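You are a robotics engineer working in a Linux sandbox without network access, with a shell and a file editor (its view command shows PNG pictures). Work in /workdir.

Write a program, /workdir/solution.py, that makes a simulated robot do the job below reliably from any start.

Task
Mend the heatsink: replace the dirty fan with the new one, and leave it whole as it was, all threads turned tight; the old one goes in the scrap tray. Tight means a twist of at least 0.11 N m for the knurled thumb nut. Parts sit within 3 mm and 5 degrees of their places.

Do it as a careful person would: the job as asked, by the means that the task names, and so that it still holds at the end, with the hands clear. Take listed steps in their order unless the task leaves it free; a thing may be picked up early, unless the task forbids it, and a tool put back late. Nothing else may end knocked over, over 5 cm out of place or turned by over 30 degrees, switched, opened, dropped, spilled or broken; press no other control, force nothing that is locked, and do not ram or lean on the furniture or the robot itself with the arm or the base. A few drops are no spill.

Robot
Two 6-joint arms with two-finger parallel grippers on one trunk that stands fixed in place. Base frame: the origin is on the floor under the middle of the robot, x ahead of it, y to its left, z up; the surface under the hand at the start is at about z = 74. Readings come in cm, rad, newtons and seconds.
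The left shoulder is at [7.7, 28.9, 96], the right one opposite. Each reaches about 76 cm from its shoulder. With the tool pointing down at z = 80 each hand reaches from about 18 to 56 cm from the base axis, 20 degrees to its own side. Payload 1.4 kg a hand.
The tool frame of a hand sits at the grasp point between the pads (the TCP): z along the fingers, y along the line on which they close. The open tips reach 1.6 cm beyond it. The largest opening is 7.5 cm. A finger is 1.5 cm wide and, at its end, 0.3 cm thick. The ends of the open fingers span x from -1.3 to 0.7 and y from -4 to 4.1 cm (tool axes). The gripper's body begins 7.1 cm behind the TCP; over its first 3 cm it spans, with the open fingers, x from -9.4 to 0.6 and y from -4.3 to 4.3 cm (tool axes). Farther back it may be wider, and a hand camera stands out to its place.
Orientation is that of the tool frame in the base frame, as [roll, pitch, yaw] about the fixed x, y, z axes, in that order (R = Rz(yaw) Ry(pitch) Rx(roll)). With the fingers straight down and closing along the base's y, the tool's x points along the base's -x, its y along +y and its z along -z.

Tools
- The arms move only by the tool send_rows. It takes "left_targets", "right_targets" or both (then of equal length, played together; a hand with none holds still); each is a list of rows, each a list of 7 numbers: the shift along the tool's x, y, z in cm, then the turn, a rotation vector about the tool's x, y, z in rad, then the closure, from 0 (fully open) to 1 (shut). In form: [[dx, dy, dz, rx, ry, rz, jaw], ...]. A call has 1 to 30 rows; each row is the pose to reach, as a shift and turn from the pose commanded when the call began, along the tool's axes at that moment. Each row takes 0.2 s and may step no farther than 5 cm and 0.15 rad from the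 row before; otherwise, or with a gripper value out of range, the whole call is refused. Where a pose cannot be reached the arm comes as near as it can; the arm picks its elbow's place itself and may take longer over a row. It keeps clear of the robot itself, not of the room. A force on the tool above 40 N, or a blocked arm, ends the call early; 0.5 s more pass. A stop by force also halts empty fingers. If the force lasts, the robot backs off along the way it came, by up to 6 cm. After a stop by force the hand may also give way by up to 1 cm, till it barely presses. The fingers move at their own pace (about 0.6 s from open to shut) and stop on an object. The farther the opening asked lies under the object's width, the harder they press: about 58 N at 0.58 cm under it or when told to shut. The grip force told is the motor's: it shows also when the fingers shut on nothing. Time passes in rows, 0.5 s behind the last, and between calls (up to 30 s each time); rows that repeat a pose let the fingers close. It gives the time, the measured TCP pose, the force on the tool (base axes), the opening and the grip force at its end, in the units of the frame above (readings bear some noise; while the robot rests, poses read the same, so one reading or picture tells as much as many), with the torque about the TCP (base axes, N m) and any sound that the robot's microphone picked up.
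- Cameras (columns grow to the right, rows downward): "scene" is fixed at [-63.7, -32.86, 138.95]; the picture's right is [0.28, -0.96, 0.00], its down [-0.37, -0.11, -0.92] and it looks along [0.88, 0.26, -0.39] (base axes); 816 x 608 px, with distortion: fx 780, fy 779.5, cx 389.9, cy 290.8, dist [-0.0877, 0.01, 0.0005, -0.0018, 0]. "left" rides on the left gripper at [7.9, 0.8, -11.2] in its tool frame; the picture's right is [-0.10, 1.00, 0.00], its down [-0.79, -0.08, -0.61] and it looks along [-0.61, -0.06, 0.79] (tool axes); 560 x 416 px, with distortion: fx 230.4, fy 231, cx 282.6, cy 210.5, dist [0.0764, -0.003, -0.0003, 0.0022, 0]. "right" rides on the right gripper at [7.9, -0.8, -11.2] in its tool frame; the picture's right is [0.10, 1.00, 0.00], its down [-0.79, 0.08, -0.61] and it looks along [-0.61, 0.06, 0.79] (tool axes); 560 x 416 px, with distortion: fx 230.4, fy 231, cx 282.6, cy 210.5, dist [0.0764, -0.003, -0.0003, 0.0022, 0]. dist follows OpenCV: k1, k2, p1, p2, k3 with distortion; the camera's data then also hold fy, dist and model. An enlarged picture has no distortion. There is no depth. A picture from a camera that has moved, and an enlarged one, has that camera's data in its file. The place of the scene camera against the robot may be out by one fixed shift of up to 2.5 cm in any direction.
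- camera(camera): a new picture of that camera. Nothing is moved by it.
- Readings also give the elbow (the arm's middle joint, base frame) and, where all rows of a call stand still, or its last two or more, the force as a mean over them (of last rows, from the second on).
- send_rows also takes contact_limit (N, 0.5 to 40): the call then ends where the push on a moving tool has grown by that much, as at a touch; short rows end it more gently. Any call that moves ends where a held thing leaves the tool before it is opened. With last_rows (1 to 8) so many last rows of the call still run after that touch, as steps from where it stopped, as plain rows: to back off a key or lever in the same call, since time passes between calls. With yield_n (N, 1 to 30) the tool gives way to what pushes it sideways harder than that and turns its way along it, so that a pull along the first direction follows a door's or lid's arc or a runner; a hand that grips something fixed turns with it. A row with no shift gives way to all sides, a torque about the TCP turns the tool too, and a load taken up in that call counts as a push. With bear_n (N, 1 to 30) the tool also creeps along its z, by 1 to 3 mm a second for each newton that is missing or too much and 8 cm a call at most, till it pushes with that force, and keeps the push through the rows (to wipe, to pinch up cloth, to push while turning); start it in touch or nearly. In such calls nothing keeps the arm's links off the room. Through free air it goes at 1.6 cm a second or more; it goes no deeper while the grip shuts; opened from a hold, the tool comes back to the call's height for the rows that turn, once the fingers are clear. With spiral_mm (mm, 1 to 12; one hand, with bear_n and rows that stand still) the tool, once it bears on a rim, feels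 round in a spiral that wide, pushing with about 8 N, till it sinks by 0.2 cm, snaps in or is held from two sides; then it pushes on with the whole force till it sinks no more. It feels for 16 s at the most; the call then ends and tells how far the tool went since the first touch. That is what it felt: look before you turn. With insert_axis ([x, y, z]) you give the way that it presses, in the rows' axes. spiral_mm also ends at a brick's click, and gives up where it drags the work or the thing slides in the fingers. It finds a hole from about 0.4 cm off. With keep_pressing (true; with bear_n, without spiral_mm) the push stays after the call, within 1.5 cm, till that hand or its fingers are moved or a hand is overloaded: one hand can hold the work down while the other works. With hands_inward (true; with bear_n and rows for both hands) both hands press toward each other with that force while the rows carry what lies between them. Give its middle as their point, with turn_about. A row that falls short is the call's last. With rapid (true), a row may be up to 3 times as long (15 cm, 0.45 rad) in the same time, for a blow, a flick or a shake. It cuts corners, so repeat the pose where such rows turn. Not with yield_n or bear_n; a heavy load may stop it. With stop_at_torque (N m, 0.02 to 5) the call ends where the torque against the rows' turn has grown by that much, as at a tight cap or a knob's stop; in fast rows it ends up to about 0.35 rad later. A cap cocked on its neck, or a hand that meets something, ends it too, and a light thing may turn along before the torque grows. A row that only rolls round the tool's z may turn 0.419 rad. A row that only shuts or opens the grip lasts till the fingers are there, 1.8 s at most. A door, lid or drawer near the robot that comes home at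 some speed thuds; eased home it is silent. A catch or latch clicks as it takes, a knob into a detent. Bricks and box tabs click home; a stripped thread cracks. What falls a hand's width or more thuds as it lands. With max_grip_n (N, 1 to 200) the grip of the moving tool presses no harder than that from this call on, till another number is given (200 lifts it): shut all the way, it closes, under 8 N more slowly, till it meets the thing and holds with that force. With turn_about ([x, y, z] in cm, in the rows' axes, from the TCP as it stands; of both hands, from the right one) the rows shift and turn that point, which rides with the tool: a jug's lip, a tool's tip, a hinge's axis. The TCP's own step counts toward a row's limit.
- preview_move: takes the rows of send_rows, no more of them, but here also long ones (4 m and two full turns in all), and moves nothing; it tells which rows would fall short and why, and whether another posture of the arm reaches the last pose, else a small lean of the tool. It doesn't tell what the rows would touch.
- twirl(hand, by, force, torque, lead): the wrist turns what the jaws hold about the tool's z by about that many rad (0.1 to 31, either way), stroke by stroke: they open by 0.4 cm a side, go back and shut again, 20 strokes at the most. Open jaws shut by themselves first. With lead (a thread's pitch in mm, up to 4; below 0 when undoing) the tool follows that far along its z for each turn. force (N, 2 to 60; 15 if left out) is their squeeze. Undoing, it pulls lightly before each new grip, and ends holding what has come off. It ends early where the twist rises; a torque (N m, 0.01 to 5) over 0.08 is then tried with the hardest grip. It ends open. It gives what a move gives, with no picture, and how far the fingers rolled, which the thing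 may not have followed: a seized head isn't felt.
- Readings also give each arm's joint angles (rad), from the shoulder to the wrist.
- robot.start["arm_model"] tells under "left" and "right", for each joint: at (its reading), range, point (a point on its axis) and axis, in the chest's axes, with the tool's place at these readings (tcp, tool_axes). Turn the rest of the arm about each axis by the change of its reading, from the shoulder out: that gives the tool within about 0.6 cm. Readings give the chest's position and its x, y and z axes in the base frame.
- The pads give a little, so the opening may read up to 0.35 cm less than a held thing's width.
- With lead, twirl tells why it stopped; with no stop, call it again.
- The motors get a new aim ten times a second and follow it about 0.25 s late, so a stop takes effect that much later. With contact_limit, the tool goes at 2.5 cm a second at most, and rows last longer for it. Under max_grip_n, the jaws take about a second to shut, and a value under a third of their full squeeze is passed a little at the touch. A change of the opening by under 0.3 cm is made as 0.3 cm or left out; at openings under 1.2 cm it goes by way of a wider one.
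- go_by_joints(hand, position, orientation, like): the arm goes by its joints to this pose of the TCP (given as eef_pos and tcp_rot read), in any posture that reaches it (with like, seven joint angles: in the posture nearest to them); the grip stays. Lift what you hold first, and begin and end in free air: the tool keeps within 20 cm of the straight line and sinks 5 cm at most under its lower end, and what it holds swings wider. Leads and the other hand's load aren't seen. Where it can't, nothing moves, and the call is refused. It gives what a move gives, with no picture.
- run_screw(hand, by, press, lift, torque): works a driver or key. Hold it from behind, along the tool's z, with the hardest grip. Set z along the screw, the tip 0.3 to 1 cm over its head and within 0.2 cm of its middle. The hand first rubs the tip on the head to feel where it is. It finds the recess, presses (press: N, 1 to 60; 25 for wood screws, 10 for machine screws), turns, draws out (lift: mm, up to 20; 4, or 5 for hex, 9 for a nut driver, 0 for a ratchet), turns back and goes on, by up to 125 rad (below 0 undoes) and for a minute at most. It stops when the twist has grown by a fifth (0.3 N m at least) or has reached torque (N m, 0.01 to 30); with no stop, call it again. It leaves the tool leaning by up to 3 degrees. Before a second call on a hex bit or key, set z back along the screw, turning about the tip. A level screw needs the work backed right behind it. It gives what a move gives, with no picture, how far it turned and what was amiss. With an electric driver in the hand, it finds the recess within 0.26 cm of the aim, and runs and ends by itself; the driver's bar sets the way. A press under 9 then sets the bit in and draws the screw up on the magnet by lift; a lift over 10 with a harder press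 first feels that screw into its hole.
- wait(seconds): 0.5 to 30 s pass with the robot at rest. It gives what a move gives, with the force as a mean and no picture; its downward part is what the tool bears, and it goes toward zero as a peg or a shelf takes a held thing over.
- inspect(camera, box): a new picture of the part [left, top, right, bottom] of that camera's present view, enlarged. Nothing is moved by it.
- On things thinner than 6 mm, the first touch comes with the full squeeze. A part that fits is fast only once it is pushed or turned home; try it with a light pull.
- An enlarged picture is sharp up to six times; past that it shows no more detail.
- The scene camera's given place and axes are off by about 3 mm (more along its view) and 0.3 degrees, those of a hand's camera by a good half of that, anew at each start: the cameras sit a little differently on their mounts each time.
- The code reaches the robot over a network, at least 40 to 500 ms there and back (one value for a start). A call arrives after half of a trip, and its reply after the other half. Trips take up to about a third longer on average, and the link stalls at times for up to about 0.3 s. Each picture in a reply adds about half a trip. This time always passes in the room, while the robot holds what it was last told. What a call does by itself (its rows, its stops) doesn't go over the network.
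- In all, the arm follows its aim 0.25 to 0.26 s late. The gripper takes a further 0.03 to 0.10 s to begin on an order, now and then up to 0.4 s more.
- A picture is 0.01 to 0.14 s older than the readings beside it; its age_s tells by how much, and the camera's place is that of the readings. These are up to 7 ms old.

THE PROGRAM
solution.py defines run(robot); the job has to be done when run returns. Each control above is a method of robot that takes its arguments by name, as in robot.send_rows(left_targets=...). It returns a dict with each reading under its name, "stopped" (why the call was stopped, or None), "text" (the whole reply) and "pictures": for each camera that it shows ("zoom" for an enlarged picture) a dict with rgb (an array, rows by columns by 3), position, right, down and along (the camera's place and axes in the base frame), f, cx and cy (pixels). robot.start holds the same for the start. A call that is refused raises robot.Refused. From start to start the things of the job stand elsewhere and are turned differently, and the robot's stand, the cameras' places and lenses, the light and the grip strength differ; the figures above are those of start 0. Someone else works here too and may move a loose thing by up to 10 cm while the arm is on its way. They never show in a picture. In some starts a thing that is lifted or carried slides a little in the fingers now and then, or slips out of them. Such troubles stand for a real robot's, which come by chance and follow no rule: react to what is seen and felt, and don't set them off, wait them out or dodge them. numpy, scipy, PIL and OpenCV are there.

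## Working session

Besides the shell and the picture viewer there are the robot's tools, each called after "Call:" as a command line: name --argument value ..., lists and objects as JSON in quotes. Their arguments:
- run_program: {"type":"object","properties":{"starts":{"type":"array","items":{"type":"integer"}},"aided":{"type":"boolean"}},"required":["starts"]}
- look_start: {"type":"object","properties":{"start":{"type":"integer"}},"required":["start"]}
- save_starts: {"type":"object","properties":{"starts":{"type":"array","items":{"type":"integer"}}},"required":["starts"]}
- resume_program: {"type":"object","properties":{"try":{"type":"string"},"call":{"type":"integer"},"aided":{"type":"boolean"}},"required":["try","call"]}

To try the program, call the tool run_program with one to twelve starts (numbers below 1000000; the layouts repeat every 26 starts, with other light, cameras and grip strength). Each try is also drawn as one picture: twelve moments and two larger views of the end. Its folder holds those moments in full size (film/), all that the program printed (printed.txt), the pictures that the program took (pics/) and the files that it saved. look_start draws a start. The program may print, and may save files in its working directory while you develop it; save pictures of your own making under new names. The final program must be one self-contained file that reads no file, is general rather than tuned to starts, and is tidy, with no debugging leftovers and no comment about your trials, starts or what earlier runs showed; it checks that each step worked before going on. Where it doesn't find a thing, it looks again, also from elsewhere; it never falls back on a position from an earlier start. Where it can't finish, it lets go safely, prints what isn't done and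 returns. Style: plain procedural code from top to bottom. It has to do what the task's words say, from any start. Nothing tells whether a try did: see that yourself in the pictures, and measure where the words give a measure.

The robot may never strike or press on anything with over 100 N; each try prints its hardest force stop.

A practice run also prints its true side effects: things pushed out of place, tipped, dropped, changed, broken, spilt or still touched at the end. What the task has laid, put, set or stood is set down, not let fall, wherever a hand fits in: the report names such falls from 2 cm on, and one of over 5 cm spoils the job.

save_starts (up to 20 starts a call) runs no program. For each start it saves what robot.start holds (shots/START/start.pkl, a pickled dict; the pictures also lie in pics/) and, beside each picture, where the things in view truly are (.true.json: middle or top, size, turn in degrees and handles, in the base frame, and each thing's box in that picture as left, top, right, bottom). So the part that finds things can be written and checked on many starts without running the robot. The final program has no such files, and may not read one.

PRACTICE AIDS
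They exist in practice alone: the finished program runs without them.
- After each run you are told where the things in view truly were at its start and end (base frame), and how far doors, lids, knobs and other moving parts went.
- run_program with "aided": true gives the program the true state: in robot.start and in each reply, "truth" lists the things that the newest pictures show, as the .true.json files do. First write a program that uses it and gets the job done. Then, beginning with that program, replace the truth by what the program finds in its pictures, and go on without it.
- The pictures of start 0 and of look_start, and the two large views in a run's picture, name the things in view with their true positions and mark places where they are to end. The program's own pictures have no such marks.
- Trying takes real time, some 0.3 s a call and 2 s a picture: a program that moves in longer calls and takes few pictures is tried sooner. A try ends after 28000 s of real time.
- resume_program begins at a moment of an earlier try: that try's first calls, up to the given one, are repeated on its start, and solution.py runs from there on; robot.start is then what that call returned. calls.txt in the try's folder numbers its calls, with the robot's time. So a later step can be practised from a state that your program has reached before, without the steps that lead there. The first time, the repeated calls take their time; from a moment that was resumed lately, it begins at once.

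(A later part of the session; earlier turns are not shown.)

```bash
cd /workdir; cat src/a_*.py src/b_*.py src/c_*.py
```

```text
"""Replaces the dirty fan of a heatsink. Lengths are in cm; poses are 4 x 4 matrices."""
import cv2
import numpy as np
from scipy.spatial.transform import Rotation

rad = np.radians
TABLE = 74.0
# The arms stand on a shelf that overhangs the table.
SHELF_FRONT, SHELF_UNDERSIDE, SHELF_TOP = 16, TABLE + 6, TABLE + 12
HANDS = ('left', 'right')
SQUARE = (0, 90, 180, 270)


# ---------------------------------------------------------------- poses

def pose(R=np.eye(3), p=(0, 0, 0)):
    T = np.eye(4)
    T[:3, :3], T[:3, 3] = R, p
    return T


def inv(T):
    return pose(T[:3, :3].T, -T[:3, :3].T @ T[:3, 3])


def rotv(v):
    return cv2.Rodrigues(np.array(v, float))[0]


def logr(R):
    return Rotation.from_matrix(R).as_rotvec()


def rz(degrees):
    return rotv([0, 0, rad(degrees)])


def spin(degrees):
    return pose(rz(degrees))


def app(T, points):
    return np.asarray(points, float) @ T[:3, :3].T + T[:3, 3]


def diff(A, B):
    """Shift and turn, in base axes, that lead from pose B to pose A."""
    return np.r_[A[:3, 3] - B[:3, 3], logr(A[:3, :3] @ B[:3, :3].T)]


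def shift(T, step):
    return pose(rotv(step[3:]) @ T[:3, :3], T[:3, 3] + step[:3])


def up(T, z):
    return pose(T[:3, :3], T[:3, 3] + [0, 0, z])


def norm(v):
    return float(np.linalg.norm(v))


def unit(v):
    return v / (np.linalg.norm(v, axis=-1, keepdims=True) + 1e-12)


def wrap(degrees, period=360):
    return (degrees + period / 2) % period - period / 2


def yaw_of(T):
    return np.degrees(np.arctan2(T[1, 0], T[0, 0]))


def lean_of(T):
    return np.degrees(np.arccos(np.clip(T[2, 2], -1, 1)))


def stands(T):
    return lean_of(T) < 45


def lies(T):
    return 45 <= lean_of(T) < 135


def rigid(axes, place):
    u, _, v = np.linalg.svd(np.array(axes).T)
    return pose(u @ v, place)


def corners(a, b, high, low=0):
    return np.array([(x, y, z) for x in (-a, a) for y in (-b, b) for z in (low, high)], float)


# ---------------------------------------------------------------- outlines of the things
# An outline has one row per edge point: place, direction of the edge, outward direction, and
# polarity (1: brighter outside, -1: darker outside, 0: either) and, for a wire, its radius.
# It depends on the eye's place.


def line(a, b, outward, polarity, n, wire=0):
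    a, b = np.array(a, float), np.array(b, float)
    places = a + (b - a) * (np.arange(n)[:, None] + 0.5) / n
    return np.c_[places, np.tile(np.r_[unit(b - a), outward, polarity, wire], (n, 1))]


def circle(centre, radius, polarity, n, wire=0):
    a = (np.arange(n) + 0.5) * 2 * np.pi / n
    c, s = np.cos(a), np.sin(a)
    outward = np.c_[c, s, 0 * a]
    return np.c_[centre + radius * outward, -s, c, 0 * a, outward, np.tile((polarity, wire), (n, 1))]


def rod(eye, core, radius):
    """Both flanks of a round rod that runs along the given core."""
    side = unit(np.cross(core[:, 3:6], eye - core[:, :3]))
    return np.vstack([np.c_[core[:, :3] + s * radius * side, core[:, 3:6], s * side, core[:, 9:]]
                      for s in (-1, 1)])


def block(eye, a, b, low, high, polarity, n):
    """The level edges that bound a box against its background."""
    edges = []
    for x, y in ((1, 0), (-1, 0), (0, 1), (0, -1)):
        outward, along = np.array([x, y, 0]), np.array([y, x, 0]) * (np.array([a, b, 0]) - 0.4)
        middle = outward * [a, b, 0]
        middle = middle + [0, 0, low if (eye - middle) @ outward > 0 else high]
        edges.append(line(middle - along, middle + along, outward, polarity, n))
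    return np.vstack(edges)


def holes(height, radius, polarity, n, wire=0):
    return [circle((x, y, height), radius, polarity, n, wire) for x in (-2.5, 2.5) for y in (-2.5, 2.5)]


def facing(eye, edges):
    return ((eye - edges[:, :3]) * edges[:, 6:9]).sum(1) > 0


def sink_outline(eye):
    """The edges of the base plate that the fins, the pipes and the stack leave in view."""
    edges = block(eye, 7.993, 6.491, 0.394, 1.0, 1, 50)
    for a, b, high in ((4.2, 4.0, 6.0), (6.0, 2.8, 4.5), (3.5, 3.5, 11.3)):
        near, far = ((np.array(c) - edges[:, :3]) / (eye - edges[:, :3] + 1e-9) for c in ((-a, -b, 1), (a, b, high)))
        edges = edges[np.maximum(near, far).min(1) < np.maximum(np.minimum(near, far).max(1), 0)]
    return edges


def rest_outline(eye):
    return block(eye, 4.5, 9, 0.1, 0.3, 1, 80)


def tray_outline(eye):
    """From close by, the inner rim of a near wall stands in for its foot, which may be out of view."""
    outer, inner = block(eye, 6.5, 6, 0.3, 3.5, 1, 60), block(eye, 6.2, 5.7, 3.5, 3.5, 0, 60)
    return np.where((facing(eye, outer) & (norm(eye) < 24))[:, None], inner, outer)


def frame(eye, high, polarity, n):
    """The edges that bound a square part against its background, from whatever side it is seen."""
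    edges = [line(rz(a) @ (3, -2.6, z), rz(a) @ (3, 2.6, z), rz(a) @ (1, 0, s), polarity, n) for a in SQUARE
             for z, s in ((0, -1), (high, 1)) if ((rz(-a) @ eye)[0] > 3) != (s * (eye[2] - z) > 0)]
    for a in SQUARE if abs(eye[2]) < 0.6 * norm(eye) else ():
        if (rz(-a) @ eye > 3)[:2].sum() == 1:
            flanks = rod(eye, line(rz(a) @ (2.55, 2.55, 0), rz(a) @ (2.55, 2.55, high), (0, 0, 0), polarity, int(5 * high)), 0.45)
            edges.append(flanks[flanks[:, 6:9] @ rz(a) @ (1, 1, 0) > 0])
    return edges


def cross(inner, outer, half, height, polarity, n):
    return [line(rz(a) @ (inner, half * s, height), rz(a) @ (outer, half * s, height), rz(a) @ (0, s, 0), polarity, n)
            for a in SQUARE for s in (-1, 1)]


def fan_outline(eye, label=1.125):
    face = 2.51 if eye[2] > 1.25 else 0
    hub = [circle((0, 0, 2.437), label, -1, 24)] if face else [circle((0, 0, 0), 1.26, 0, 16), *cross(1.35, 2.7, 0.17, 0, 0, 5)]
    return np.vstack([*frame(eye, 2.51, 0, 20), circle((0, 0, face), 2.84, 0, 60), *hub, *holes(face, 0.225, 1, 12)])


def filter_outline(eye):
    edges = frame(eye, 0.71, 1, 24)
    if eye[2] > 0:
        return np.vstack([*edges, circle((0, 0, 0.62), 2.683, -1, 48), *cross(0.3, 2.5, 0.1, 0.62, 1, 6), *holes(0.71, 0.225, 1, 8)])
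    rim, mesh, bars = circle((0, 0, 0), 2.683, 0, 48), circle((0, 0, 0.53), 2.683, -1, 48), np.vstack(cross(0.3, 2.3, 0.11, 0.53, 1, 6))
    bars[~facing(eye, bars), 2] = 0.38
    return np.vstack([*edges, rim, mesh[~facing(eye, mesh)], bars, *holes(0, 0.225, 1, 8)])


def guard_outline(eye):
    rings = [circle((0, 0, 0.735), radius, 0, n, 0.077)
             for radius, n in ((0.597, 16), (1.147, 24), (1.697, 32), (2.247, 32), (2.738, 32))]
    spokes = [line((0.5 * x, 0.5 * y, 0.59), (1.7 * x, 1.7 * y, 0.59), (x, -y, 0), 0, 12, 0.077)
              for x in (-1, 1) for y in (-1, 1)]
    face, back = (0.168, 0.02) if eye[2] > 0 else (0.02, 0.168)
    eyelets = np.vstack(holes(face, 0.46, 0, 16))
    eyelets[facing(eye, eyelets), 2] = back
    return np.vstack([*rings, *spokes, eyelets, *holes(face, 0.227, 0, 10)])


def nut_outline(eye):
    top, under, rim = circle((0, 0, 1.945), 0.905, 0, 64), circle((0, 0, 1.0), 0.903, 0, 64), circle((0, 0, 2.04), 0.83, 0, 48)
    flanks = rod(eye, line((0, 0, 1.1), (0, 0, 1.85), (0, 0, 0), 0, 8), 0.92)
    if eye[2] > 0.3 * norm(eye):
        return np.vstack([top[~facing(eye, top)], under[facing(eye, under)], rim[facing(eye, rim)], flanks])
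    foot, stem = circle((0, 0, 0), 0.37, 0, 28), rod(eye, line((0, 0, 0.05), (0, 0, 0.75), (0, 0, 0), 0, 12), 0.39)
    if eye[2] < -0.6 * norm(eye):
        return np.vstack([top[facing(eye, top)], under, foot, circle((0, 0, 0), 0.21, 0, 12), flanks, stem[::2]])
    return np.vstack([rim[facing(eye, rim) != (eye[2] > 2)], under[facing(eye, under)], foot[facing(eye, foot) != (eye[2] < 0)],
                      flanks, stem])


FINGER = np.array([[-4.005, 0.118, -2.648], [-1.639, -0.029, 0.071], [-0.369, -0.059, 1.304],
                   [0.616, -0.031, 1.401], [0.776, 0.115, 1.49], [0.771, 0.644, -1.435], [0.788, 1.99, -4.686]])


def finger_outline(opening):
    edges = []
    for s in (-1, 1):
        P = (FINGER + [0, opening / 2, 0]) * [1, s, 1]
        for a, side, n in ((0, -1, 16), (1, -1, 10), (2, -1, 8), (4, 1, 16), (5, 1, 20)):
            trim = (P[a + 1] - P[a]) * 0.06
            edges.append(line(P[a] + trim, P[a + 1] - trim, (0, side * s, 0), 1, n))
    return np.vstack(edges)


OUTLINE = {'sink': sink_outline, 'rest': rest_outline, 'tray': tray_outline, 'new fan': lambda eye: fan_outline(eye, 1.17),
           'dirty fan': fan_outline, 'filter': filter_outline, 'guard': guard_outline, 'nut': nut_outline}
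SIZE = {'sink': (8, 6.5, 1), 'rest': (4.5, 9, 1.2), 'tray': (6.5, 6, 3.5), 'new fan': (3, 3, 2.5),
        'dirty fan': (3, 3, 2.5), 'filter': (3, 3, 0.7), 'guard': (3, 3, 0.8), 'nut': (0.9, 0.9, 2)}
TURNS = {'sink': 180, 'rest': 180, 'tray': 180, 'new fan': 90, 'dirty fan': 90, 'filter': 90, 'guard': 90, 'nut': 1}
# Where a thing shows its colour (half sides and height), and the bounds of its blue-to-red ratio.
TINT = {'sink': (7.3, 5.8, 1, 0.55, 1.7), 'rest': (3.5, 6, 0.3, 0.65, 1.7), 'tray': (3, 3, 1.5, 0, 0.48),
        'new fan': (2.2, 2.2, 2.5, 1.25, 99), 'dirty fan': (2.2, 2.2, 2.5, 0, 0.9)}
# A nut that lies on its side, in a level frame under the middle of its head.
LYING = pose(rotv([0, np.pi / 2, 0]), (-1.52, 0, 0.9))


def tipped(kind, lean, turn=0):
    """A part that leans by so many degrees, in a level frame on the ground under its middle."""
    R = rotv([0, rad(lean), 0]) @ rz(turn)
    box = corners(*SIZE[kind]) @ R.T
    return pose(R, -np.r_[box.mean(0)[:2], box[:, 2].min()])


def restings(kind):
    """The ways in which a part that has fallen may come to rest."""
    if kind == 'nut':
        return [np.eye(4), LYING, tipped(kind, 180)]
    return ([tipped(kind, lean) for lean in np.arange(0, 181, 22.5)]
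            + [tipped(kind, lean, turn) for lean in (22, 158) for turn in (22, 45, 68)])


# ---------------------------------------------------------------- finding outlines in pictures
# A picture carries 'camera', the camera's pose in the base frame, and 'free', a mask of the pixels
# that the robot's own hand does not cover.

def project(picture, points):
    X = app(inv(picture['camera']), points)
    z = np.maximum(X[..., 2], 0.5)
    x, y = X[..., 0] / z, X[..., 1] / z
    if 'dist' in picture:
        k1, k2, p1, p2, _ = picture['dist']
        r = np.minimum(x * x + y * y, 4)
        k = 1 + k1 * r + k2 * r * r
        x, y = x * k + 2 * p1 * x * y + p2 * (r + 2 * x * x), y * k + p1 * (r + 2 * y * y) + 2 * p2 * x * y
    return np.stack([picture['cx'] + picture['f'] * x, picture['cy'] + picture.get('fy', picture['f']) * y], -1) - 0.5


def sample(image, uv):
    uv = uv.astype(np.float32)
    return cv2.remap(image, uv[..., 0], uv[..., 1], cv2.INTER_LINEAR, borderMode=cv2.BORDER_CONSTANT)


def cover(picture, solids):
    """A copy of the picture in which the convex solids (lists of points) count as covered."""
    free = picture.get('free', np.ones(picture['rgb'].shape[:2], np.float32)).copy()
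    free[:4], free[-4:], free[:, :4], free[:, -4:] = 0, 0, 0, 0
    for points in solids:
        uv = np.clip(project(picture, points), -1e4, 1e4).astype(np.int32)
        cv2.fillConvexPoly(free, cv2.convexHull(uv), 0)
    return dict(picture, free=free)


def shrunk(picture, k):
    """An undistorted picture at k times its size."""
    M, size = np.float32([[k, 0, (k - 1) / 2], [0, k, (k - 1) / 2]]), tuple(int(k * n) for n in picture['free'].shape[::-1])
    return dict(picture, rgb=cv2.warpAffine(cv2.GaussianBlur(picture['rgb'], (0, 0), 0.35 / k), M, size),
                free=cv2.warpAffine(picture['free'], M, size), **{key: k * picture[key] for key in ('f', 'cx', 'cy')})


def behind_shelf(eye, places):
    rays = (eye - places) / (eye[2] - places[:, 2:] + 1e-9)
    return np.any([(places[:, 2] < z) & (z < eye[2]) & (places[:, 0] + rays[:, 0] * (z - places[:, 2]) < SHELF_FRONT + 0.8)
                   for z in (SHELF_UNDERSIDE, SHELF_TOP)], 0)


def shown(picture, places):
    free = sample(picture['free'], project(picture, places)[None])[0] > 0.99
    return free & ~behind_shelf(picture['camera'][:3, 3], places)


def visible(picture, T, outline):
    """The outline's points that show: base-frame places, pixels, pixel normals and kinds."""
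    E = outline(app(inv(T), picture['camera'][:3, 3]))
    places = app(T, E[:, :3])
    uv = project(picture, places)
    along, outward = (project(picture, app(T, E[:, :3] + 0.01 * E[:, k:k + 3])) - uv for k in (3, 6))
    normals = unit(along)[:, ::-1] * [-1, 1]
    normals *= np.where((normals * outward).sum(1) < 0, -1, 1)[:, None]
    keep = shown(picture, places)
    return places[keep], uv[keep], normals[keep], E[keep, 9:], keep


def nearest_edges(image, uv, normals, polarity, width, reach):
    """For each point, how many pixels along its normal the best edge lies, and whether there is one.
    A wire is a pair of opposite edges, width pixels to either side."""
    steps = np.arange(-reach - 1, reach + 1.01, 0.5)
    along = (normals[:, ::-1] * [-1, 1])[:, None]
    changes = []
    for side in (-1, 1):
        rays = uv[:, None] + normals[:, None] * (steps + side * width[:, None])[..., None]
        profile = sum(sample(image, rays + k * along) for k in (-2, -1, 0, 1, 2)) / 5
        changes.append(profile[:, 2:] - profile[:, :-2])
    pair = (changes[0] * changes[1]).mean(2) * np.where(width > 0, -1, 1)[:, None]
    slope = np.where(polarity[:, None] == 0, np.sqrt(np.maximum(pair, -0.3 * pair)), changes[0].mean(2) * polarity[:, None])
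    peaks = (slope[:, 1:-1] >= slope[:, :-2]) & (slope[:, 1:-1] > slope[:, 2:])
    merit = np.where(peaks, slope[:, 1:-1], 0) * np.exp(-0.5 * (steps[2:-2] / (reach + 0.5)) ** 2)
    row, best = np.arange(len(uv)), merit.argmax(1) + 1
    a, b, c = slope[row, best - 1], slope[row, best], slope[row, best + 1]
    offset = steps[best + 1] + np.clip(0.25 * (a - c) / np.minimum(a - 2 * b + c, -1e-6), -0.5, 0.5)
    return offset, (merit.max(1) > 0) & (b > 1.2 + 0.015 * profile[row, best + 1].mean(1))


def fit(picture, T, outline, spread, reaches=(8, 6, 4, 3, 2, 2, 1.5)):
    """Draws pose T onto the picture's edges; spread is how far it may be off (cm and rad, base axes).
    Gives the pose, the share of outline points that lie on an edge, and the fit's information matrix."""
    image = cv2.GaussianBlur(picture['rgb'].astype(np.float32), (0, 0), 0.8)
    first, stiffness = T, np.diag(0.5 / np.array(spread) ** 2)
    for reach in reaches:
        places, uv, normals, kinds, keep = visible(picture, T, outline)
        if len(uv) < 30:
            return first, 0.0, np.zeros((6, 6))
        widths = kinds[:, 1] * picture['f'] / app(inv(picture['camera']), places)[:, 2]
        offset, found = nearest_edges(image, uv, normals, kinds[:, 0], widths, reach)
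        pull = np.stack([((project(picture, places + 1e-4 * e) - uv) * normals).sum(1) * 1e4 for e in np.eye(3)], 1)
        J = np.c_[pull, np.cross(places - T[:3, 3], pull)]
        step = np.zeros(6)
        for width in (0.5, 0.35, 0.25, 0.2):
            weight = found / (1 + ((offset - J @ step) / max(width * reach, 0.6)) ** 2) ** 2
            information = (J.T * weight) @ J
            step = np.linalg.solve(information + stiffness, (J.T * weight) @ offset + stiffness @ diff(first, T))
        T = shift(T, step)
    DBG.update(keep=keep, q=uv + normals * offset[:, None], n=normals, J=J, inl=found & (abs(offset - J @ step) < 0.8), uv=uv)
    return T, float((found & (abs(offset - J @ step) < 0.8)).mean()), information


def from_above(picture, centre, radius, cell):
    """The picture redrawn on the level square round centre (rows along x), and which cells it shows."""
    steps = np.arange(-round(radius / cell), round(radius / cell) + 1) * cell
    ground = centre + np.stack(np.meshgrid(steps, steps, [0], indexing='ij'), -1)[:, :, 0]
    uv = project(picture, ground)
    blur = 0.4 * cell * picture['f'] / norm(picture['camera'][:3, 3] - centre)
    image = cv2.GaussianBlur(picture['rgb'].astype(np.float32), (0, 0), max(blur, 0.5))
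    ahead = app(inv(picture['camera']), ground)[..., 2] > 2
    return sample(image, uv), (sample(picture['free'], uv) > 0.99) & ahead


def search(picture, guesses, outline, size, radius, count=4):
    """Slides each guessed pose up to radius over the level; gives the poses that meet most edges."""
    cell = max(size[:2]) / 22
    half = int((np.hypot(*size[:2]) + size[2] * 1.5) / cell)
    eye = picture['camera'][:3, 3]
    level = np.median(app(guesses[0], outline(app(inv(guesses[0]), eye))[:, :3])[:, 2])
    centre = np.r_[app(guesses[0], (0, 0, size[2] / 2))[:2], level]
    image, inside = from_above(picture, centre, radius + half * cell, cell)
    image = np.log(image + 25)
    gx, gy = (cv2.Sobel(image, cv2.CV_32F, 1 - k, k) / 8 for k in (1, 0))
    field = np.dstack([(gx * gx - gy * gy).mean(2), 2 * (gx * gy).mean(2)])
    field /= np.linalg.norm(field, axis=2, keepdims=True) + 0.02 ** 2
    field = cv2.GaussianBlur(field * cv2.erode(np.float32(inside), np.ones((3, 3)))[..., None], (0, 0), 1.0)
    found = []
    for T in guesses:
        E = outline(app(inv(T), eye))
        a, b = (app(T, E[:, :3] + 0.01 * k * E[:, 3:6]) - eye for k in (0, 1))
        a, b = ((eye + p * ((centre[2] - eye[2]) / p[:, 2:]) - centre)[:, :2] / cell for p in (a, b))
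        angle = 2 * np.arctan2(*(b - a).T[::-1])
        template = np.zeros((2 * half + 1, 2 * half + 1, 2), np.float32)
        np.add.at(template, tuple(np.clip(np.round(a).astype(int) + half, 0, 2 * half).T),
                  -np.c_[np.cos(angle), np.sin(angle)] / len(E))
        score = cv2.matchTemplate(field, template, cv2.TM_CCORR)
        i, j = np.nonzero(score >= cv2.dilate(score, np.ones((9, 9))))
        for k in np.argsort(-score[i, j])[:count]:
            step = (np.array([i[k], j[k]]) - (len(score) - 1) / 2) * cell
            found.append((score[i[k], j[k]], shift(T, np.r_[step, 0, 0, 0, 0])))
    found.sort(key=lambda item: -item[0])
    DBG['scores'] = [s for s, _ in found[:count]]
    return [T for _, T in found[:count]]


def has_tint(picture, T, kind):
    if kind not in TINT:
        return True
    a, b, z, low, high = TINT[kind]
    places = app(T, corners(a, b, z, z))
    colours = sample(cv2.blur(picture['rgb'], (3, 3)), project(picture, places)[None])[0][shown(picture, places)] + 3.0
    return len(colours) == 0 or low < np.median(colours[:, 2] / colours[:, 0]) < high


def detect(picture, kind, guesses, radius, spread, count=4):
    """The best fit of a thing within radius of the guessed poses: pose, share and information."""
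    outline, best = OUTLINE[kind], (guesses[0], 0.0, None)
    scale = picture['f'] * max(SIZE[kind][:2]) / norm(picture['camera'][:3, 3] - guesses[0][:3, 3])
    reaches = [max(r * np.clip(scale / 140, 0.5, 1.6), 2) for r in (10, 8, 6, 4, 3, 2, 1)] + [1.5]
    for T in search(picture, guesses, outline, SIZE[kind], radius, count):
        result = fit(picture, T, outline, spread, reaches)
        if result[1] > best[1] and visible(picture, result[0], outline)[4].mean() > 0.45 and has_tint(picture, result[0], kind):
            best = result
    return best


def turned(T, kind, span=None):
    """Pose T at turns about the vertical: all that look different, or those within span degrees."""
    period, step = (360, 12) if abs(T[2, 2]) < 0.95 and (span is None or lies(T)) else (TURNS[kind], 4 if kind == 'guard' else 6)
    angles = np.arange(0, period, step) if span is None else step * np.arange(-(span // step), span // step + 1)
    pivot = app(T, (0, 0, 1.5 if kind == 'nut' else SIZE[kind][2] / 2))
    return [pose(rz(a), pivot) @ pose(p=-pivot) @ T for a in angles if abs(a) < period]
DBG = {}
```

```bash
cd /workdir; cat src/d_*.py src/e_*.py
```

```text
# ---------------------------------------------------------------- the arms
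# The arms are not where they read. A Kalman filter learns their errors, and the heatsink's place,
# from every picture of the heatsink's base plate.

S = {}
JOINTS = [0, 1, 3, 4, 5, 6]
PER_ARM = 36


def reading(reply, hand):
    return pose(Rotation.from_euler('xyz', reply[hand + '_tcp_rot']).as_matrix(), reply[hand + '_eef_pos'])


def camera_pose(picture):
    return rigid([picture['right'], picture['down'], picture['along']], picture['position'])


def setup(robot):
    S.update(robot=robot, errors=np.zeros(2 * PER_ARM + 3), doubt=np.eye(2 * PER_ARM + 3), things={}, detours=[])
    for i, hand in enumerate(HANDS):
        lens, tool = robot.start['pictures'][hand], reading(robot.start, hand)
        mount = inv(tool) @ camera_pose(lens)
        S[hand] = dict(name=hand, model=robot.start['arm_model'][hand], lens=lens, given=mount, mount=mount,
                       columns=np.arange(PER_ARM) + i * PER_ARM, command=tool, adrift=True, width=7.5,
                       load=None, barred=[], looks=0, gauged=False, trained=False)
    note(robot.start)


def note(reply):
    for hand in HANDS:
        if hand + '_tcp_rot' in reply:
            S[hand].update(read=reading(reply, hand), joints=np.array(reply[hand + '_joint angles'])[JOINTS],
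                           opening=reply[hand + '_opening'], twist=reply[hand + '_torque'][2])
    return reply


def call(control, **arguments):
    return note(getattr(S['robot'], control)(**arguments))


def chain(arm, joints):
    """Tool pose, Jacobian, joint axes and points on them at these joint angles."""
    model, T, axes, points = arm['model'], pose(p=(0, 0, 96)), [], []
    for i, angle in zip(JOINTS, joints):
        axis, point = unit(np.array(model['axis'][i])), np.array(model['point'][i])
        axes.append(T[:3, :3] @ axis)
        points.append(app(T, point))
        R = rotv(axis * (angle - model['at'][i]))
        T = T @ pose(R, point - R @ point)
    T, axes, points = T @ rigid(model['tool_axes'], model['tcp']), np.array(axes), np.array(points)
    return T, np.vstack([np.cross(axes, T[:3, 3] - points).T, axes.T]), axes, points


def bearing(arm, place):
    d = place[:2] - np.array(arm['model']['point'][0][:2])
    return np.degrees(np.arctan2(d[1], d[0]))


def heading(arm, T):
    """The tool's turn about the vertical, counted from the side on which the wrist can reach it."""
    ahead = bearing(arm, T[:3, 3])
    return ahead + wrap(np.degrees(np.arctan2(-T[0, 1], T[1, 1])) - ahead)


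def joints_for(arm, T):
    """Joint angles for tool pose T, and how far they keep from their stops (below 0: out of reach)."""
    ahead, sense = bearing(arm, T[:3, 3]), arm['model']['axis'][0][2]
    joints = np.array([sense * rad(ahead), 0.6, 1.3, 1.2, 1.57, sense * rad(ahead - heading(arm, T))])
    low, high = np.array(arm['model']['range'])[JOINTS].T
    for _ in range(20):
        tool, J = chain(arm, joints)[:2]
        miss = diff(T, tool)
        if abs(miss).max() < 1e-3:
            return joints, min(((joints - low) * [1, 1, 0.6, 1, 1, 1]).min(),
                               ((high - joints) * [1, 1, 1, 2, 1, 1.5]).min())
        step = np.linalg.solve(J.T @ J + 1e-9 * np.eye(6), J.T @ miss)
        joints = joints + step * min(1, 0.4 / abs(step).max())
    return joints, -1.0


def lever(offset):
    """How a small shift and turn about a point moves a frame at this offset from it."""
    A = np.eye(6)
    A[:3, 3:] = np.cross(np.eye(3), offset).T
    return A


def sensitivity(arm, joints):
    """How the tool's pose depends on the errors: the joints' offsets, scales and sag, the arm's
    stand, the tool's seat, and a part that holds only near the present posture."""
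    T, J, axes, points = chain(arm, joints)
    middle = [0.5, 0.7, 1.2, 1.3, 1.57, 0]
    sag = (np.cross(points[5] - points, [0, 0, -1.0]) * axes).sum(1)
    F = np.zeros((6, len(S['errors'])))
    F[:, arm['columns']] = np.c_[J * rad(2), J * (joints - middle) * rad(0.2), J * sag * rad(0.06),
                                 lever(T[:3, 3] - [42, 0, 80]) * np.repeat([0.5, rad(0.5)], 3),
                                 np.kron(np.eye(2), T[:3, :3]) * np.repeat([0.05, rad(0.3)], 3),
                                 np.diag([0.1, 0.1, 0.06, rad(0.15), rad(0.15), rad(0.15)])]
    return F, J


def where(arm):
    """The tool's true pose as well as it is known, with the play in the shoulder."""
    F, J = sensitivity(arm, arm['joints'])
    lag = np.linalg.solve(J, diff(arm['command'], arm['read']))[0]
    return shift(arm['read'], F @ S['errors'] - J[:, 0] * rad(0.14) * np.tanh(lag / rad(0.1)))


def aim(arm, T, rounds=2):
    """The command that takes the tool to the true pose T."""
    command = T
    for _ in range(rounds):
        command = shift(T, -sensitivity(arm, joints_for(arm, command)[0])[0] @ S['errors'])
    return command


def learn(arm, seen, information):
    """Updates the errors and the heatsink's place from the pose in which the heatsink was seen.
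    The other things were placed against the heatsink and follow it, unless it has really moved."""
    sink, P = S['things']['sink'], S['doubt']
    miss = diff(seen, sink['pose'])
    H = -lever(sink['pose'][:3, 3] - where(arm)[:3, 3]) @ sensitivity(arm, arm['joints'])[0]
    H[[0, 1, 5], [-3, -2, -1]] = 1, 1, rad(3)
    noise = 0.5 * np.linalg.inv(information + 1e-3 * np.eye(6)) + np.diag([0.01] * 3 + [0.0005] * 3) ** 2
    surprise = miss @ np.linalg.solve(H @ P @ H.T + noise, miss)
    moved = arm['trained'] and (surprise > 40 or P[-1, -1] > 4)
    P[-3:, -3:] += np.eye(3) * (4 if moved else 1e-4)
    gain = P @ H.T @ np.linalg.inv(H @ P @ H.T + noise)
    S['errors'] += gain @ miss
    S['doubt'] = P - gain @ H @ P
    x, y, turn = S['errors'][-3:]
    middle = sink['pose'][:3, 3]
    change = pose(rz(3 * turn), middle + [x, y, 0]) @ pose(p=-middle)
    for thing in [sink] if moved else S['things'].values():
        if not thing['mounted']:
            thing['pose'] = change @ thing['pose']
    S['errors'][-3:] = 0
    DBG['learn'] = (miss, surprise)


def path(arm, A, B, step):
    """Poses from A to B, at most step cm and 0.14 rad apart, that keep the wrist off its stop."""
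    a, b = heading(arm, A), heading(arm, B)
    level = rz(-a) @ A[:3, :3]
    lean, way = logr(rz(-b) @ B[:3, :3] @ level.T), B[:3, 3] - A[:3, 3]
    n = int(max(norm(way) / step, norm(lean + [0, 0, rad(b - a)]) / 0.14)) + 1
    return [pose(rz(a + (b - a) * s) @ rotv(lean * s) @ level, A[:3, 3] + way * s) for s in np.arange(1, n + 1) / n]


def send(arm, commands, step=3.0, **options):
    """Runs the arm through the commands; raises RuntimeError if it is stopped or falls short."""
    commands = [C for A, B in zip([arm['command']] + commands, commands) for C in path(arm, A, B, step)]
    while commands:
        batch, commands, before = commands[:30], commands[30:], arm['joints']
        rows = [inv(arm['command']) @ C for C in batch]
        rows = [np.r_[R[:3, 3], logr(R[:3, :3]), 1 - arm['width'] / 7.5].tolist() for R in rows]
        reply = call('send_rows', **{arm['name'] + '_targets': rows}, **options)
        arm['command'] = batch[-1]
        local, fade = arm['columns'][-6:], np.exp(-0.03 - norm(arm['joints'] - before))
        S['errors'][local] *= fade
        S['doubt'][local] *= fade
        S['doubt'][:, local] *= fade
        S['doubt'][local, local] += 1 - fade ** 2
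        trouble = reply['stopped'] or next((key for key in reply if 'out of reach' in key), None)
        if trouble:
            arm['barred'].append((batch + commands)[-1])
            arm.update(command=arm['read'], adrift=True)
            raise RuntimeError(trouble)


def move(arm, T, step=0.4):
    send(arm, [aim(arm, T)], step)


def jaws(arm, width, force=200):
    arm['width'] = width
    send(arm, [arm['command']], max_grip_n=force)


def settle(arm, T, tolerance):
    """Takes out what the joints' friction leaves of the way to T."""
    for _ in range(4):
        miss = diff(T, where(arm))
        if norm(miss[:3]) > 1.2:
            arm['barred'].append(arm['command'])
            raise RuntimeError('the hand is held up')
        if norm(miss[:2]) < tolerance and abs(miss[2]) < 1.5 * tolerance:
            return
        send(arm, [shift(arm['command'], 0.8 * miss)] * 2)


# ---------------------------------------------------------------- getting about

# The room that the robot keeps between a hand and its own body: pairs of balls in the tool's frame.
HAND_BALLS = ((-0.4, 3.3, 0, 1.5), (-1.8, 3.4, -4.3, 3.2), (-7.5, 4.3, -7, 2.5), (-1, 4.6, -6.7, 2.2),
              (8.5, 1, -11.6, 2.4), (-4.2, 0, -15, 3.8), (-4.3, 0, -23, 4.5))


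def place_of(name):
    thing = S['things'][name]
    return S['things']['sink']['pose'] @ thing['pose'] if thing['mounted'] else thing['pose']


def kind_of(name):
    return 'nut' if 'nut' in name else name


def solid(name, T, margin=0.0):
    a, b, high = SIZE[kind_of(name)]
    return app(T, corners(a + margin, b + margin, high + margin, -margin))


def pinch(point, yaw, tilt):
    """The tool leaning by tilt degrees, with the lowest corners of its fingers level with the point."""
    t = rad(tilt)
    low = max(1.58 * np.cos(t) + 0.7 * np.sin(t), 1.5 * np.cos(t) - 0.45 * np.sin(t))
    return pose(rz(yaw) @ rotv([0, -t, 0]) @ np.diag([-1.0, 1, -1]), point + rz(yaw) @ [-0.12 - 0.01 * tilt, 0, low])


def over(T, z):
    """The tool z cm higher than at T, in the plane of its fingers."""
    return shift(T, np.r_[z * unit([0, 0, 1] - T[2, 1] * T[:3, 1]), 0, 0, 0])


def hand_points(width):
    """Points on the fingers, the gripper's body, the wrist and the camera, in the tool's frame."""
    fingers = ((0.7, 1.55, 0.3), (-0.45, 1.45, 0.3), (0.7, 0, 0.4), (-1.65, 0, 0.4), (0.7, -2.2, 1),
               (-3.6, -2.2, 1), (0.7, -4.7, 2), (-3, -4.7, 2), (-6.2, -4.7, 2), (-9.7, -5.4, 2))
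    camera = ((3.5, -12), (6.2, -12.3), (9.6, -9.7), (11.3, -11.9))
    return np.array([(x, s * (width / 2 + thick), z) for s in (-1, 1) for x, z, thick in fingers]
                    + [(x, y, z) for x in (-9.4, -7, -4.4, -2, 0.6) for y in (-4.6, -2.3, 0, 2.3, 4.6) for z in (-7.1, -11)]
                    + [(x, y, z) for x in (-8, 0) for y in (-4, 0, 4) for z in (-15, -19, -23)]
                    + [(x, y, z) for x, z in camera for y in (-3, 0, 3)])


def rise_needed(T, points, skip=(), gap=0.8):
    """How much higher than T the points must be to clear the things by gap."""
    need = 0.0
    for name, thing in S['things'].items():
        if name not in skip and not thing['mounted'] and name not in (S['left']['load'], S['right']['load']):
            local = app(inv(pose(rz(yaw_of(thing['pose'])), thing['pose'][:3, 3])) @ T, points)
            box = (*SIZE[kind_of(name)][:2], solid(name, thing['pose'])[:, 2].max() - thing['pose'][2, 3])
            for a, b, high in [(8, 6.5, 1), (6, 4.2, 5.8), (3.4, 3.4, 11.6)] if name == 'sink' else [box]:
                over = (abs(local[:, 0]) < a + gap) & (abs(local[:, 1]) < b + gap)
                need = max(need, high + gap - local[over, 2].min(initial=99))
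    return need


def into_shelf(arm, command, gap, passing=False):
    """How far the hand and its load reach past the front of the robot's shelf.
    A hand that is passing up or down has to keep out from under it, too."""
    balls = np.array([(x, s * y, z, radius) for s in (-1, 1) for x, y, z, radius in HAND_BALLS])
    if arm['load']:
        balls = np.vstack([balls, np.c_[solid(arm['load'], arm['held']), np.full(8, 0.5)]])
    x, _, z = app(command, balls[:, :3]).T
    beside = np.maximum(z - SHELF_TOP, 0 if passing else np.maximum(SHELF_UNDERSIDE - z, 0))
    room = (balls[:, 3] + gap) ** 2 - beside ** 2
    return (SHELF_FRONT + np.sqrt(abs(room)) - x)[room > 0].max(initial=0)


def before_shelf(arm, T, passing=True):
    """T, drawn out from the shelf as far as needed, and in the plane of the fingers if that leads out."""
    way = np.cross(T[:3, 1], [0, 0, 1])
    way = way / way[0] if abs(way[0]) > 0.5 else np.array([1, 0, 0])
    return shift(T, np.r_[into_shelf(arm, aim(arm, T), 1.3 if passing else 0.3, passing) * way, 0, 0, 0])


def effort(arm, T, width, skip=(), rise=0.0):
    """The cost of working at T and up to rise above it; 30 or more: it collides or is out of reach."""
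    if T[2, 2] > -0.2 or abs(T[2, 1]) > 0.7:
        return 200
    command = aim(arm, T, 1)
    margin = min(joints_for(arm, up(command, z))[1] for z in {0.0, rise})
    points = hand_points(width)
    hit = rise_needed(T, points, skip) + into_shelf(arm, command, 0)
    barred = any(norm(diff(command, B) * [1, 1, 0.3, 9, 9, 9]) < 2.2 for B in arm['barred'])
    grounded = app(T, points)[:, 2].min() < TABLE - 0.25
    return (100 * (margin < 0.08 or grounded) + 30 * (hit > 0) + 10 * hit + 50 * barred + 10 * max(0, 0.45 - margin)
            + abs(heading(arm, T) - bearing(arm, T[:3, 3])) / 150 + max(0, 17 - (T @ arm['mount'])[0, 3]) / 3
            + 4 * into_shelf(arm, command, 0.8, True))


def eased(arm, T):
    """T, leaned outward as far as it takes to keep the wrist off its stop."""
    outward = rz(bearing(arm, T[:3, 3])) @ [0, -1, 0]
    leaning = (shift(T, np.r_[0, 0, 0, rad(a) * outward]) for a in range(0, 41, 4))
    return next((L for L in leaning if joints_for(arm, L)[1] > 0.1), T)


def lift(arm):
    send(arm, [eased(arm, before_shelf(arm, up(arm['command'], z), z > 2)) for z in (1.0, 2.0, 3.0)], 0.6)


def go(arm, T, width=None):
    """Goes up, over whatever is in the way, and down to T."""
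    def over_shelf(X):
        command = aim(arm, X, 1)
        return next(z for z in range(40) if not into_shelf(arm, up(command, z), 1.2, True))

    start, points = where(arm), hand_points(max(arm['opening'], width or 0))
    if arm['load']:
        points = np.vstack([points, solid(arm['load'], arm['held'])])
    way = [start] + path(arm, start, T, 1.5)
    z = np.array([X[2, 3] + max(rise_needed(X, points, gap=1.5), over_shelf(X)) for X in way])
    z = np.max([z, np.r_[z[1:], 0], np.r_[0, z[:-1]]], 0)
    z = np.minimum(np.maximum.accumulate(z), np.maximum.accumulate(z[::-1])[::-1])
    commands = [eased(arm, aim(arm, up(X, height - X[2, 3]))) for X, height in zip(way, z)]
    if z[0] > start[2, 3] + 0.3 or arm['adrift']:
        send(arm, commands[:1], 1.0)
    if arm['adrift']:
        call('go_by_joints', hand=arm['name'], position=commands[0][:3, 3].tolist(),
             orientation=Rotation.from_matrix(commands[0][:3, :3]).as_euler('xyz').tolist(),
             like=np.insert(arm['joints'], 2, 0).tolist())
        arm['adrift'] = False
    if width is not None:
        arm['width'] = width
    send(arm, commands[1:] + [eased(arm, aim(arm, T))] * 3, 1.8)


def park(arm):
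    home = pinch(np.array([27, 37 if arm['name'] == 'left' else -37, TABLE + 26]), 0, 0)
    if norm(diff(where(arm), home)[:3]) > 4:
        go(arm, home)


def travel(arm, T, width=None):
    park(S['left' if arm['name'] == 'right' else 'right'])
    go(arm, T, width)


# ---------------------------------------------------------------- looking

ENOUGH = {'sink': 0.8, 'rest': 0.75, 'tray': 0.7, 'new fan': 0.6, 'dirty fan': 0.6, 'filter': 0.55,
          'guard': 0.58, 'nut': 0.45}
NUT_SLACK = (0.5, 0.5, 0.1, 0.005, 0.005, 0.15)
MAP_MIDDLE, MAP_RADIUS, MAP_CELL = np.array([42, 0, TABLE]), 34, 0.5
MAP_PLACES = MAP_MIDDLE + np.moveaxis(np.mgrid[-68:69, -68:69, 0:1][..., 0], 0, -1) * MAP_CELL
# The left hand's x, y, turn and tilt for looks over the table; the right hand mirrors them.
SURVEY_VIEWS = (((34, 10, -20, 20), (32, 13, -40, 0), (32, 13, 40, 0)),
                ((30, 13, 0, 0), (28, 25, 0, 0), (36, 2, 0, 8), (42, 20, 0, 25)),
                ((26, 2, -80, 0), (26, 2, 80, 0), (44, 0, -30, 20)))
FINGER_SOLIDS = ([(-4.1, 0, -2.65), (-1.75, -0.12, 0.1), (-0.45, -0.14, 1.4), (0.85, -0.1, 1.55),
                  (0.85, 0.25, 1.55), (0.85, 0.75, -1.4), (-4.1, 0.9, -2.65)],
                 [(0.85, 0.75, -1.4), (0.85, 2.1, -4.7), (0.85, 0, -1.4), (-4.1, 0, -2.65), (-6.3, 0, -4.7),
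                  (-9.4, 0, -7.1), (-9.4, 3, -7.1), (0.85, 2.6, -7.1)])


def develop(arm, picture, bare=False):
    """The picture with the camera's true pose and, unless bare, the hand and its load masked."""
    tool = where(arm)
    picture = dict(picture, camera=tool @ arm['mount'] @ inv(arm['given']) @ inv(arm['read']) @ camera_pose(picture))
    solids = [app(tool, (np.array(P) + [0, arm['opening'] / 2, 0]) * [1, s, 1]) for P in FINGER_SOLIDS for s in (-1, 1)]
    solids.append(app(tool, corners(5.3, 9, -5.5, -13) + [-5.3, 0, 0]))
    if arm['load']:
        solids.append(solid(arm['load'], tool @ arm['held'], 0.25))
    return cover(picture, [] if bare else solids)


def snap(arm, points=None):
    """A picture of the hand's camera, enlarged round the points if any are given.
    An arm that is nearly stretched needs time to stop swinging."""
    if arm['joints'][2] < 0.75:
        call('wait', seconds=0.8)
    if points is None:
        return call('camera', camera=arm['name'])['pictures'][arm['name']]
    uv = project(dict(arm['lens'], camera=where(arm) @ arm['mount']), points)
    size = np.array(arm['lens']['rgb'].shape[1::-1])
    low = np.clip(uv.min(0), 0, size - 40)
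    box = np.r_[low, np.clip(uv.max(0), low + 40, size)].astype(int).tolist()
    return call('inspect', camera=arm['name'], box=box)['pictures']['zoom']


def calibrate_mount(arm):
    """Finds how the camera sits on the hand from the outline of the fingers."""
    tool = where(arm)
    picture = develop(arm, snap(arm, app(tool, corners(3, arm['opening'] / 2 + 2, 2, -4))), bare=True)
    seen, share, _ = fit(picture, tool, lambda eye: finger_outline(arm['opening']),
                         (0.4, 0.4, 0.4, 0.006, 0.006, 0.006), (12, 9, 6, 4, 3, 2, 1.5))
    if share > 0.6:
        arm['mount'] = inv(seen) @ tool @ arm['mount']
    return share > 0.75


def stack_outline(eye):
    """The plate, with few points on its shadowy near edges, and whatever is uppermost on the studs."""
    plate = sink_outline(eye)
    top = next((name for name in ('guard', 'filter', 'dirty fan', 'new fan') if name in S['things'] and seated(name)), None)
    if top:
        upper = OUTLINE[top](eye - [0, 0, SEAT[top]])
        upper[:, 2] += SEAT[top]
    else:
        upper = np.vstack([line((x, y, 6.3), (x, y, 9.6), (1, 0, 0), 0, 30, 0.2) for x, y in STUDS.values()])
    return np.vstack([plate[plate[:, 2] > 0.5], plate[plate[:, 2] < 0.5][::5], upper])


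def sink_in(arm, raw, radius=0):
    """The heatsink's pose and the fit's information in a picture, or None."""
    picture, sink, spread = develop(arm, raw), place_of('sink'), np.array([1, 1, 1, 0.03, 0.03, 0.05])
    for wide in (False, True) if radius else (False,):
        rough, share, _ = (detect(picture, 'sink', turned(sink, 'sink', 18), radius, 2 * spread) if wide
                           else fit(picture, sink, sink_outline, spread))
        plain = share >= ENOUGH['sink']
        level = fit(picture, pose(rz(yaw_of(rough)), rough[:3, 3]), sink_outline, spread * [1, 1, 1, 0.01, 0.01, 1])[0]
        fits = [fit(picture, start, stack_outline, 0.4 * spread, (12, 10, 8, 6, 4, 3, 2, 1.5)[first:])
                for start in ((level, rough) if plain else (sink, level, rough)) for first in (0, 4)]
        seen, whole, information = max(fits, key=lambda result: result[1])
        DBG['sink'], DBG['stack'] = share, whole
        if whole > (0.3 if plain else 0.6):
            return seen, information
    return None


def snap_sink(arm):
    sink = place_of('sink')
    return snap(arm, np.vstack([solid('sink', sink, 1.0), app(sink, corners(3.3, 3.3, 11.8))]))


def see_sink(arm):
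    """Brings the arm's errors and the heatsink's place up to date. The hand must not touch anything."""
    before, raw = place_of('sink'), snap_sink(arm)
    sight = sink_in(arm, raw, 4)
    if sight is None:
        S['things']['sink']['sure'] = False
        raise RuntimeError('the heatsink is not where it was')
    learn(arm, *sight)
    if arm['trained'] and norm(diff(place_of('sink'), before) * [1, 1, 0, 0, 0, 5]) > 0.6:
        raise RuntimeError('the heatsink has moved')
    return raw


def remember(name, T, mounted=False):
    S['things'][name] = dict(pose=inv(place_of('sink')) @ T if mounted else T, mounted=mounted, sure=True)


def sight_of(arm, name, expected, spread, radius, raw=None, bare=False):
    """The thing's pose near the expected one, or None."""
    kind = kind_of(name)
    picture = develop(arm, raw or snap(arm, solid(name, expected, 1.0 + 0.4 * radius)), bare)
    if kind == 'nut':
        picture = shrunk(picture, min(1, 22 * norm(picture['camera'][:3, 3] - expected[:3, 3]) / picture['f']))
    if kind in ('rest', 'tray'):
        picture = cover(picture, [solid(other, place_of(other), 0.3) for other in ('guard', 'filter', 'dirty fan', 'sink')
                                  if other in S['things']])
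    seen, share, _ = fit(picture, expected, OUTLINE[kind], spread)
    if share < ENOUGH[kind] + 0.15:
        seen, share, _ = max((seen, share, None), detect(picture, kind, turned(expected, kind, 12), radius, spread),
                             key=lambda result: result[1])
    S.update(picture=picture, share=share)
    DBG['sight'] = (picture, seen, share)
    shaded = behind_shelf(picture['camera'][:3, 3], solid(name, expected, 1.0)).any()
    return seen if share >= ENOUGH[kind] * (0.7 if shaded else 1) and has_tint(picture, seen, kind) else None


def hub_label(T, radius):
    """The writing on the hub of the fan at T, from the last picture, in the fan's own axes."""
    steps = np.arange(-radius, radius, 0.025)
    grid = np.stack(np.meshgrid(steps, steps, [2.44]), -1)[:, :, 0]
    grey = sample(S['picture']['rgb'].astype(np.float32).mean(2), project(S['picture'], app(T, grid)))
    inside = np.hypot(grid[..., 0], grid[..., 1]) < 0.95
    return inside * (cv2.GaussianBlur(grey, (0, 0), 1) - cv2.GaussianBlur(grey, (0, 0), 3))


def locate(arm, name):
    """Looks at a thing from close by and notes its pose; raises RuntimeError if it has left its place."""
    thing, expected = S['things'][name], place_of(name)
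    slack = {'nut': NUT_SLACK, 'rest': (0.5, 0.5, 0.2, 0.002, 0.002, 0.03),
             'tray': (0.5, 0.5, 0.2, 0.002, 0.002, 0.03)}.get(kind_of(name), (0.5, 0.5, 0.4, 0.03, 0.03, 0.1))
    seen = sight_of(arm, name, expected, slack, 2.5)
    if seen is None:
        thing['sure'] = False
        arm['barred'] += [] if thing['mounted'] else [arm['command']]
        raise RuntimeError('the %s is not where it was' % name)
    if name == 'dirty fan' and thing['mounted']:
        S['label'] = hub_label(seen, 0.9)
    remember(name, seen, thing['mounted'])
    return seen


def check_hold(arm, raw=None):
    """Measures how the load lies in the fingers now, if it stands out from its background."""
    name, tool = arm['load'], where(arm)
    if not holds(arm, name):
        raise RuntimeError('the %s has left the fingers' % name)
    slack = (0.3, 0.3, 0.1, 0.01, 0.01, 0.001) if kind_of(name) == 'nut' else (0.3, 0.3, 0.3, 0.1, 0.1, 0.1)
    raw, best = raw or snap(arm, solid(name, tool @ arm['held'], 1.4)), (0, arm['held'])
    for pitch in (0,) if kind_of(name) == 'nut' else (0, -10, 10, -20, 20, -30, 30):
        seen = sight_of(arm, name, tool @ pose(rotv([0, rad(pitch), 0])) @ arm['held'], slack, 1.5 if pitch else 1.0, raw, bare=True)
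        if seen is not None and S['share'] > best[0] + 0.05:
            best = S['share'], inv(tool) @ seen
        if best[0] > ENOUGH[kind_of(name)] + 0.08:
            break
    arm['held'] = best[1]


def use(arm):
    """Learns an arm's errors round the heatsink before it first works."""
    if arm['trained']:
        return
    for turn, distance, tilt in ((0, 14, 0), (-65, 12, 0), (65, 12, 0), (0, 12, 24)):
        point = app(place_of('sink'), (0, 0, 3))
        views = [pinch(point, bearing(arm, point) + k * turn, t) @ pose(p=(0, 0, -distance))
                 for k in (1, 0.5) for t in range(tilt, 41, 8)]
        view = next((T for T in views if effort(arm, T, 7.5) < 3), None)
        if view is not None:
            travel(arm, view, 7.5)
            see_sink(arm)
    arm['trained'] = True


def pick_out(arm, raw, names):
    """Notes those of the big things that show in a wide picture."""
    for name in names:
        picture = develop(arm, raw)
        if name != 'sink':
            sink = place_of('sink')
            picture = cover(picture, [solid('sink', sink, 0.3), app(sink, corners(3.5, 3.5, 11.3))])
        loose = 2.0 if name == 'sink' else 0.6
        guesses = [turned(pose(p=(42, 0, TABLE + z)), name) for z in ((-2, 2) if name == 'sink' else (0,))]
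        seen, share, _ = max((detect(picture, name, g, 34, loose * np.array([1, 1, 1, 0.03, 0.03, 0.2])) for g in guesses),
                             key=lambda result: result[1])
        in_view = visible(picture, seen, OUTLINE[name])[4].mean()
        if share > ENOUGH[name] + 0.1 and in_view > (0.75 if name == 'sink' else 0.6):
            remember(name, pose(rz(yaw_of(seen)), (*seen[:2, 3], TABLE)))


def chart_table(arm, raw):
    """Adds to the map of bare table what this picture shows of it: smooth, bright and joined to the heatsink."""
    image, in_view = from_above(develop(arm, raw), MAP_MIDDLE, MAP_RADIUS, MAP_CELL)
    level = np.log(image + 25)
    slope = np.hypot(cv2.Sobel(level, cv2.CV_32F, 1, 0), cv2.Sobel(level, cv2.CV_32F, 0, 1)).max(2) / 8
    local = abs(app(inv(place_of('sink')), MAP_PLACES))
    ring = in_view & (abs(np.maximum(local[..., 0] - 8, local[..., 1] - 6.5) - 2) < 1)
    if ring.any():
        bright = image.mean(2) > 0.6 * np.percentile(image.mean(2)[ring], 75)
        patches = cv2.connectedComponents(np.uint8(in_view & bright & (slope < 0.035)), connectivity=4)[1]
        S['bare'] = S.get('bare', False) | np.isin(patches, patches[ring & (patches > 0)])


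def survey(names):
    """Looks over the table with both hands, from as many places as it takes to find the things."""
    for views in SURVEY_VIEWS:
        for side, arm in ((1, S['left']), (-1, S['right'])):
            for x, y, yaw, tilt in views:
                missing = [name for name in names if not S['things'].get(name, {}).get('sure')]
                if not missing and arm['looks'] > 2:
                    break
                travel(arm, pinch(np.array([x, side * y, TABLE + 23]), side * yaw, tilt), None if arm['load'] else 7.5)
                arm['looks'] += 1
                if not arm['gauged'] and not arm['trained']:
                    arm['gauged'] = calibrate_mount(arm)
                raw = snap(arm)
                if 'sink' in missing:
                    pick_out(arm, raw, ['sink'])
                    S['doubt'][-3:, -3:] += 9 * np.eye(3)
                sight = S['things'].get('sink', {}).get('sure') and sink_in(arm, raw, 8)
                if sight:
                    learn(arm, *sight)
                    chart_table(arm, raw)
                    pick_out(arm, raw, [name for name in missing if name != 'sink'])
    missing = [name for name in names if not S['things'].get(name, {}).get('sure')]
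    if missing:
        raise RuntimeError('not found: ' + ', '.join(missing))
```

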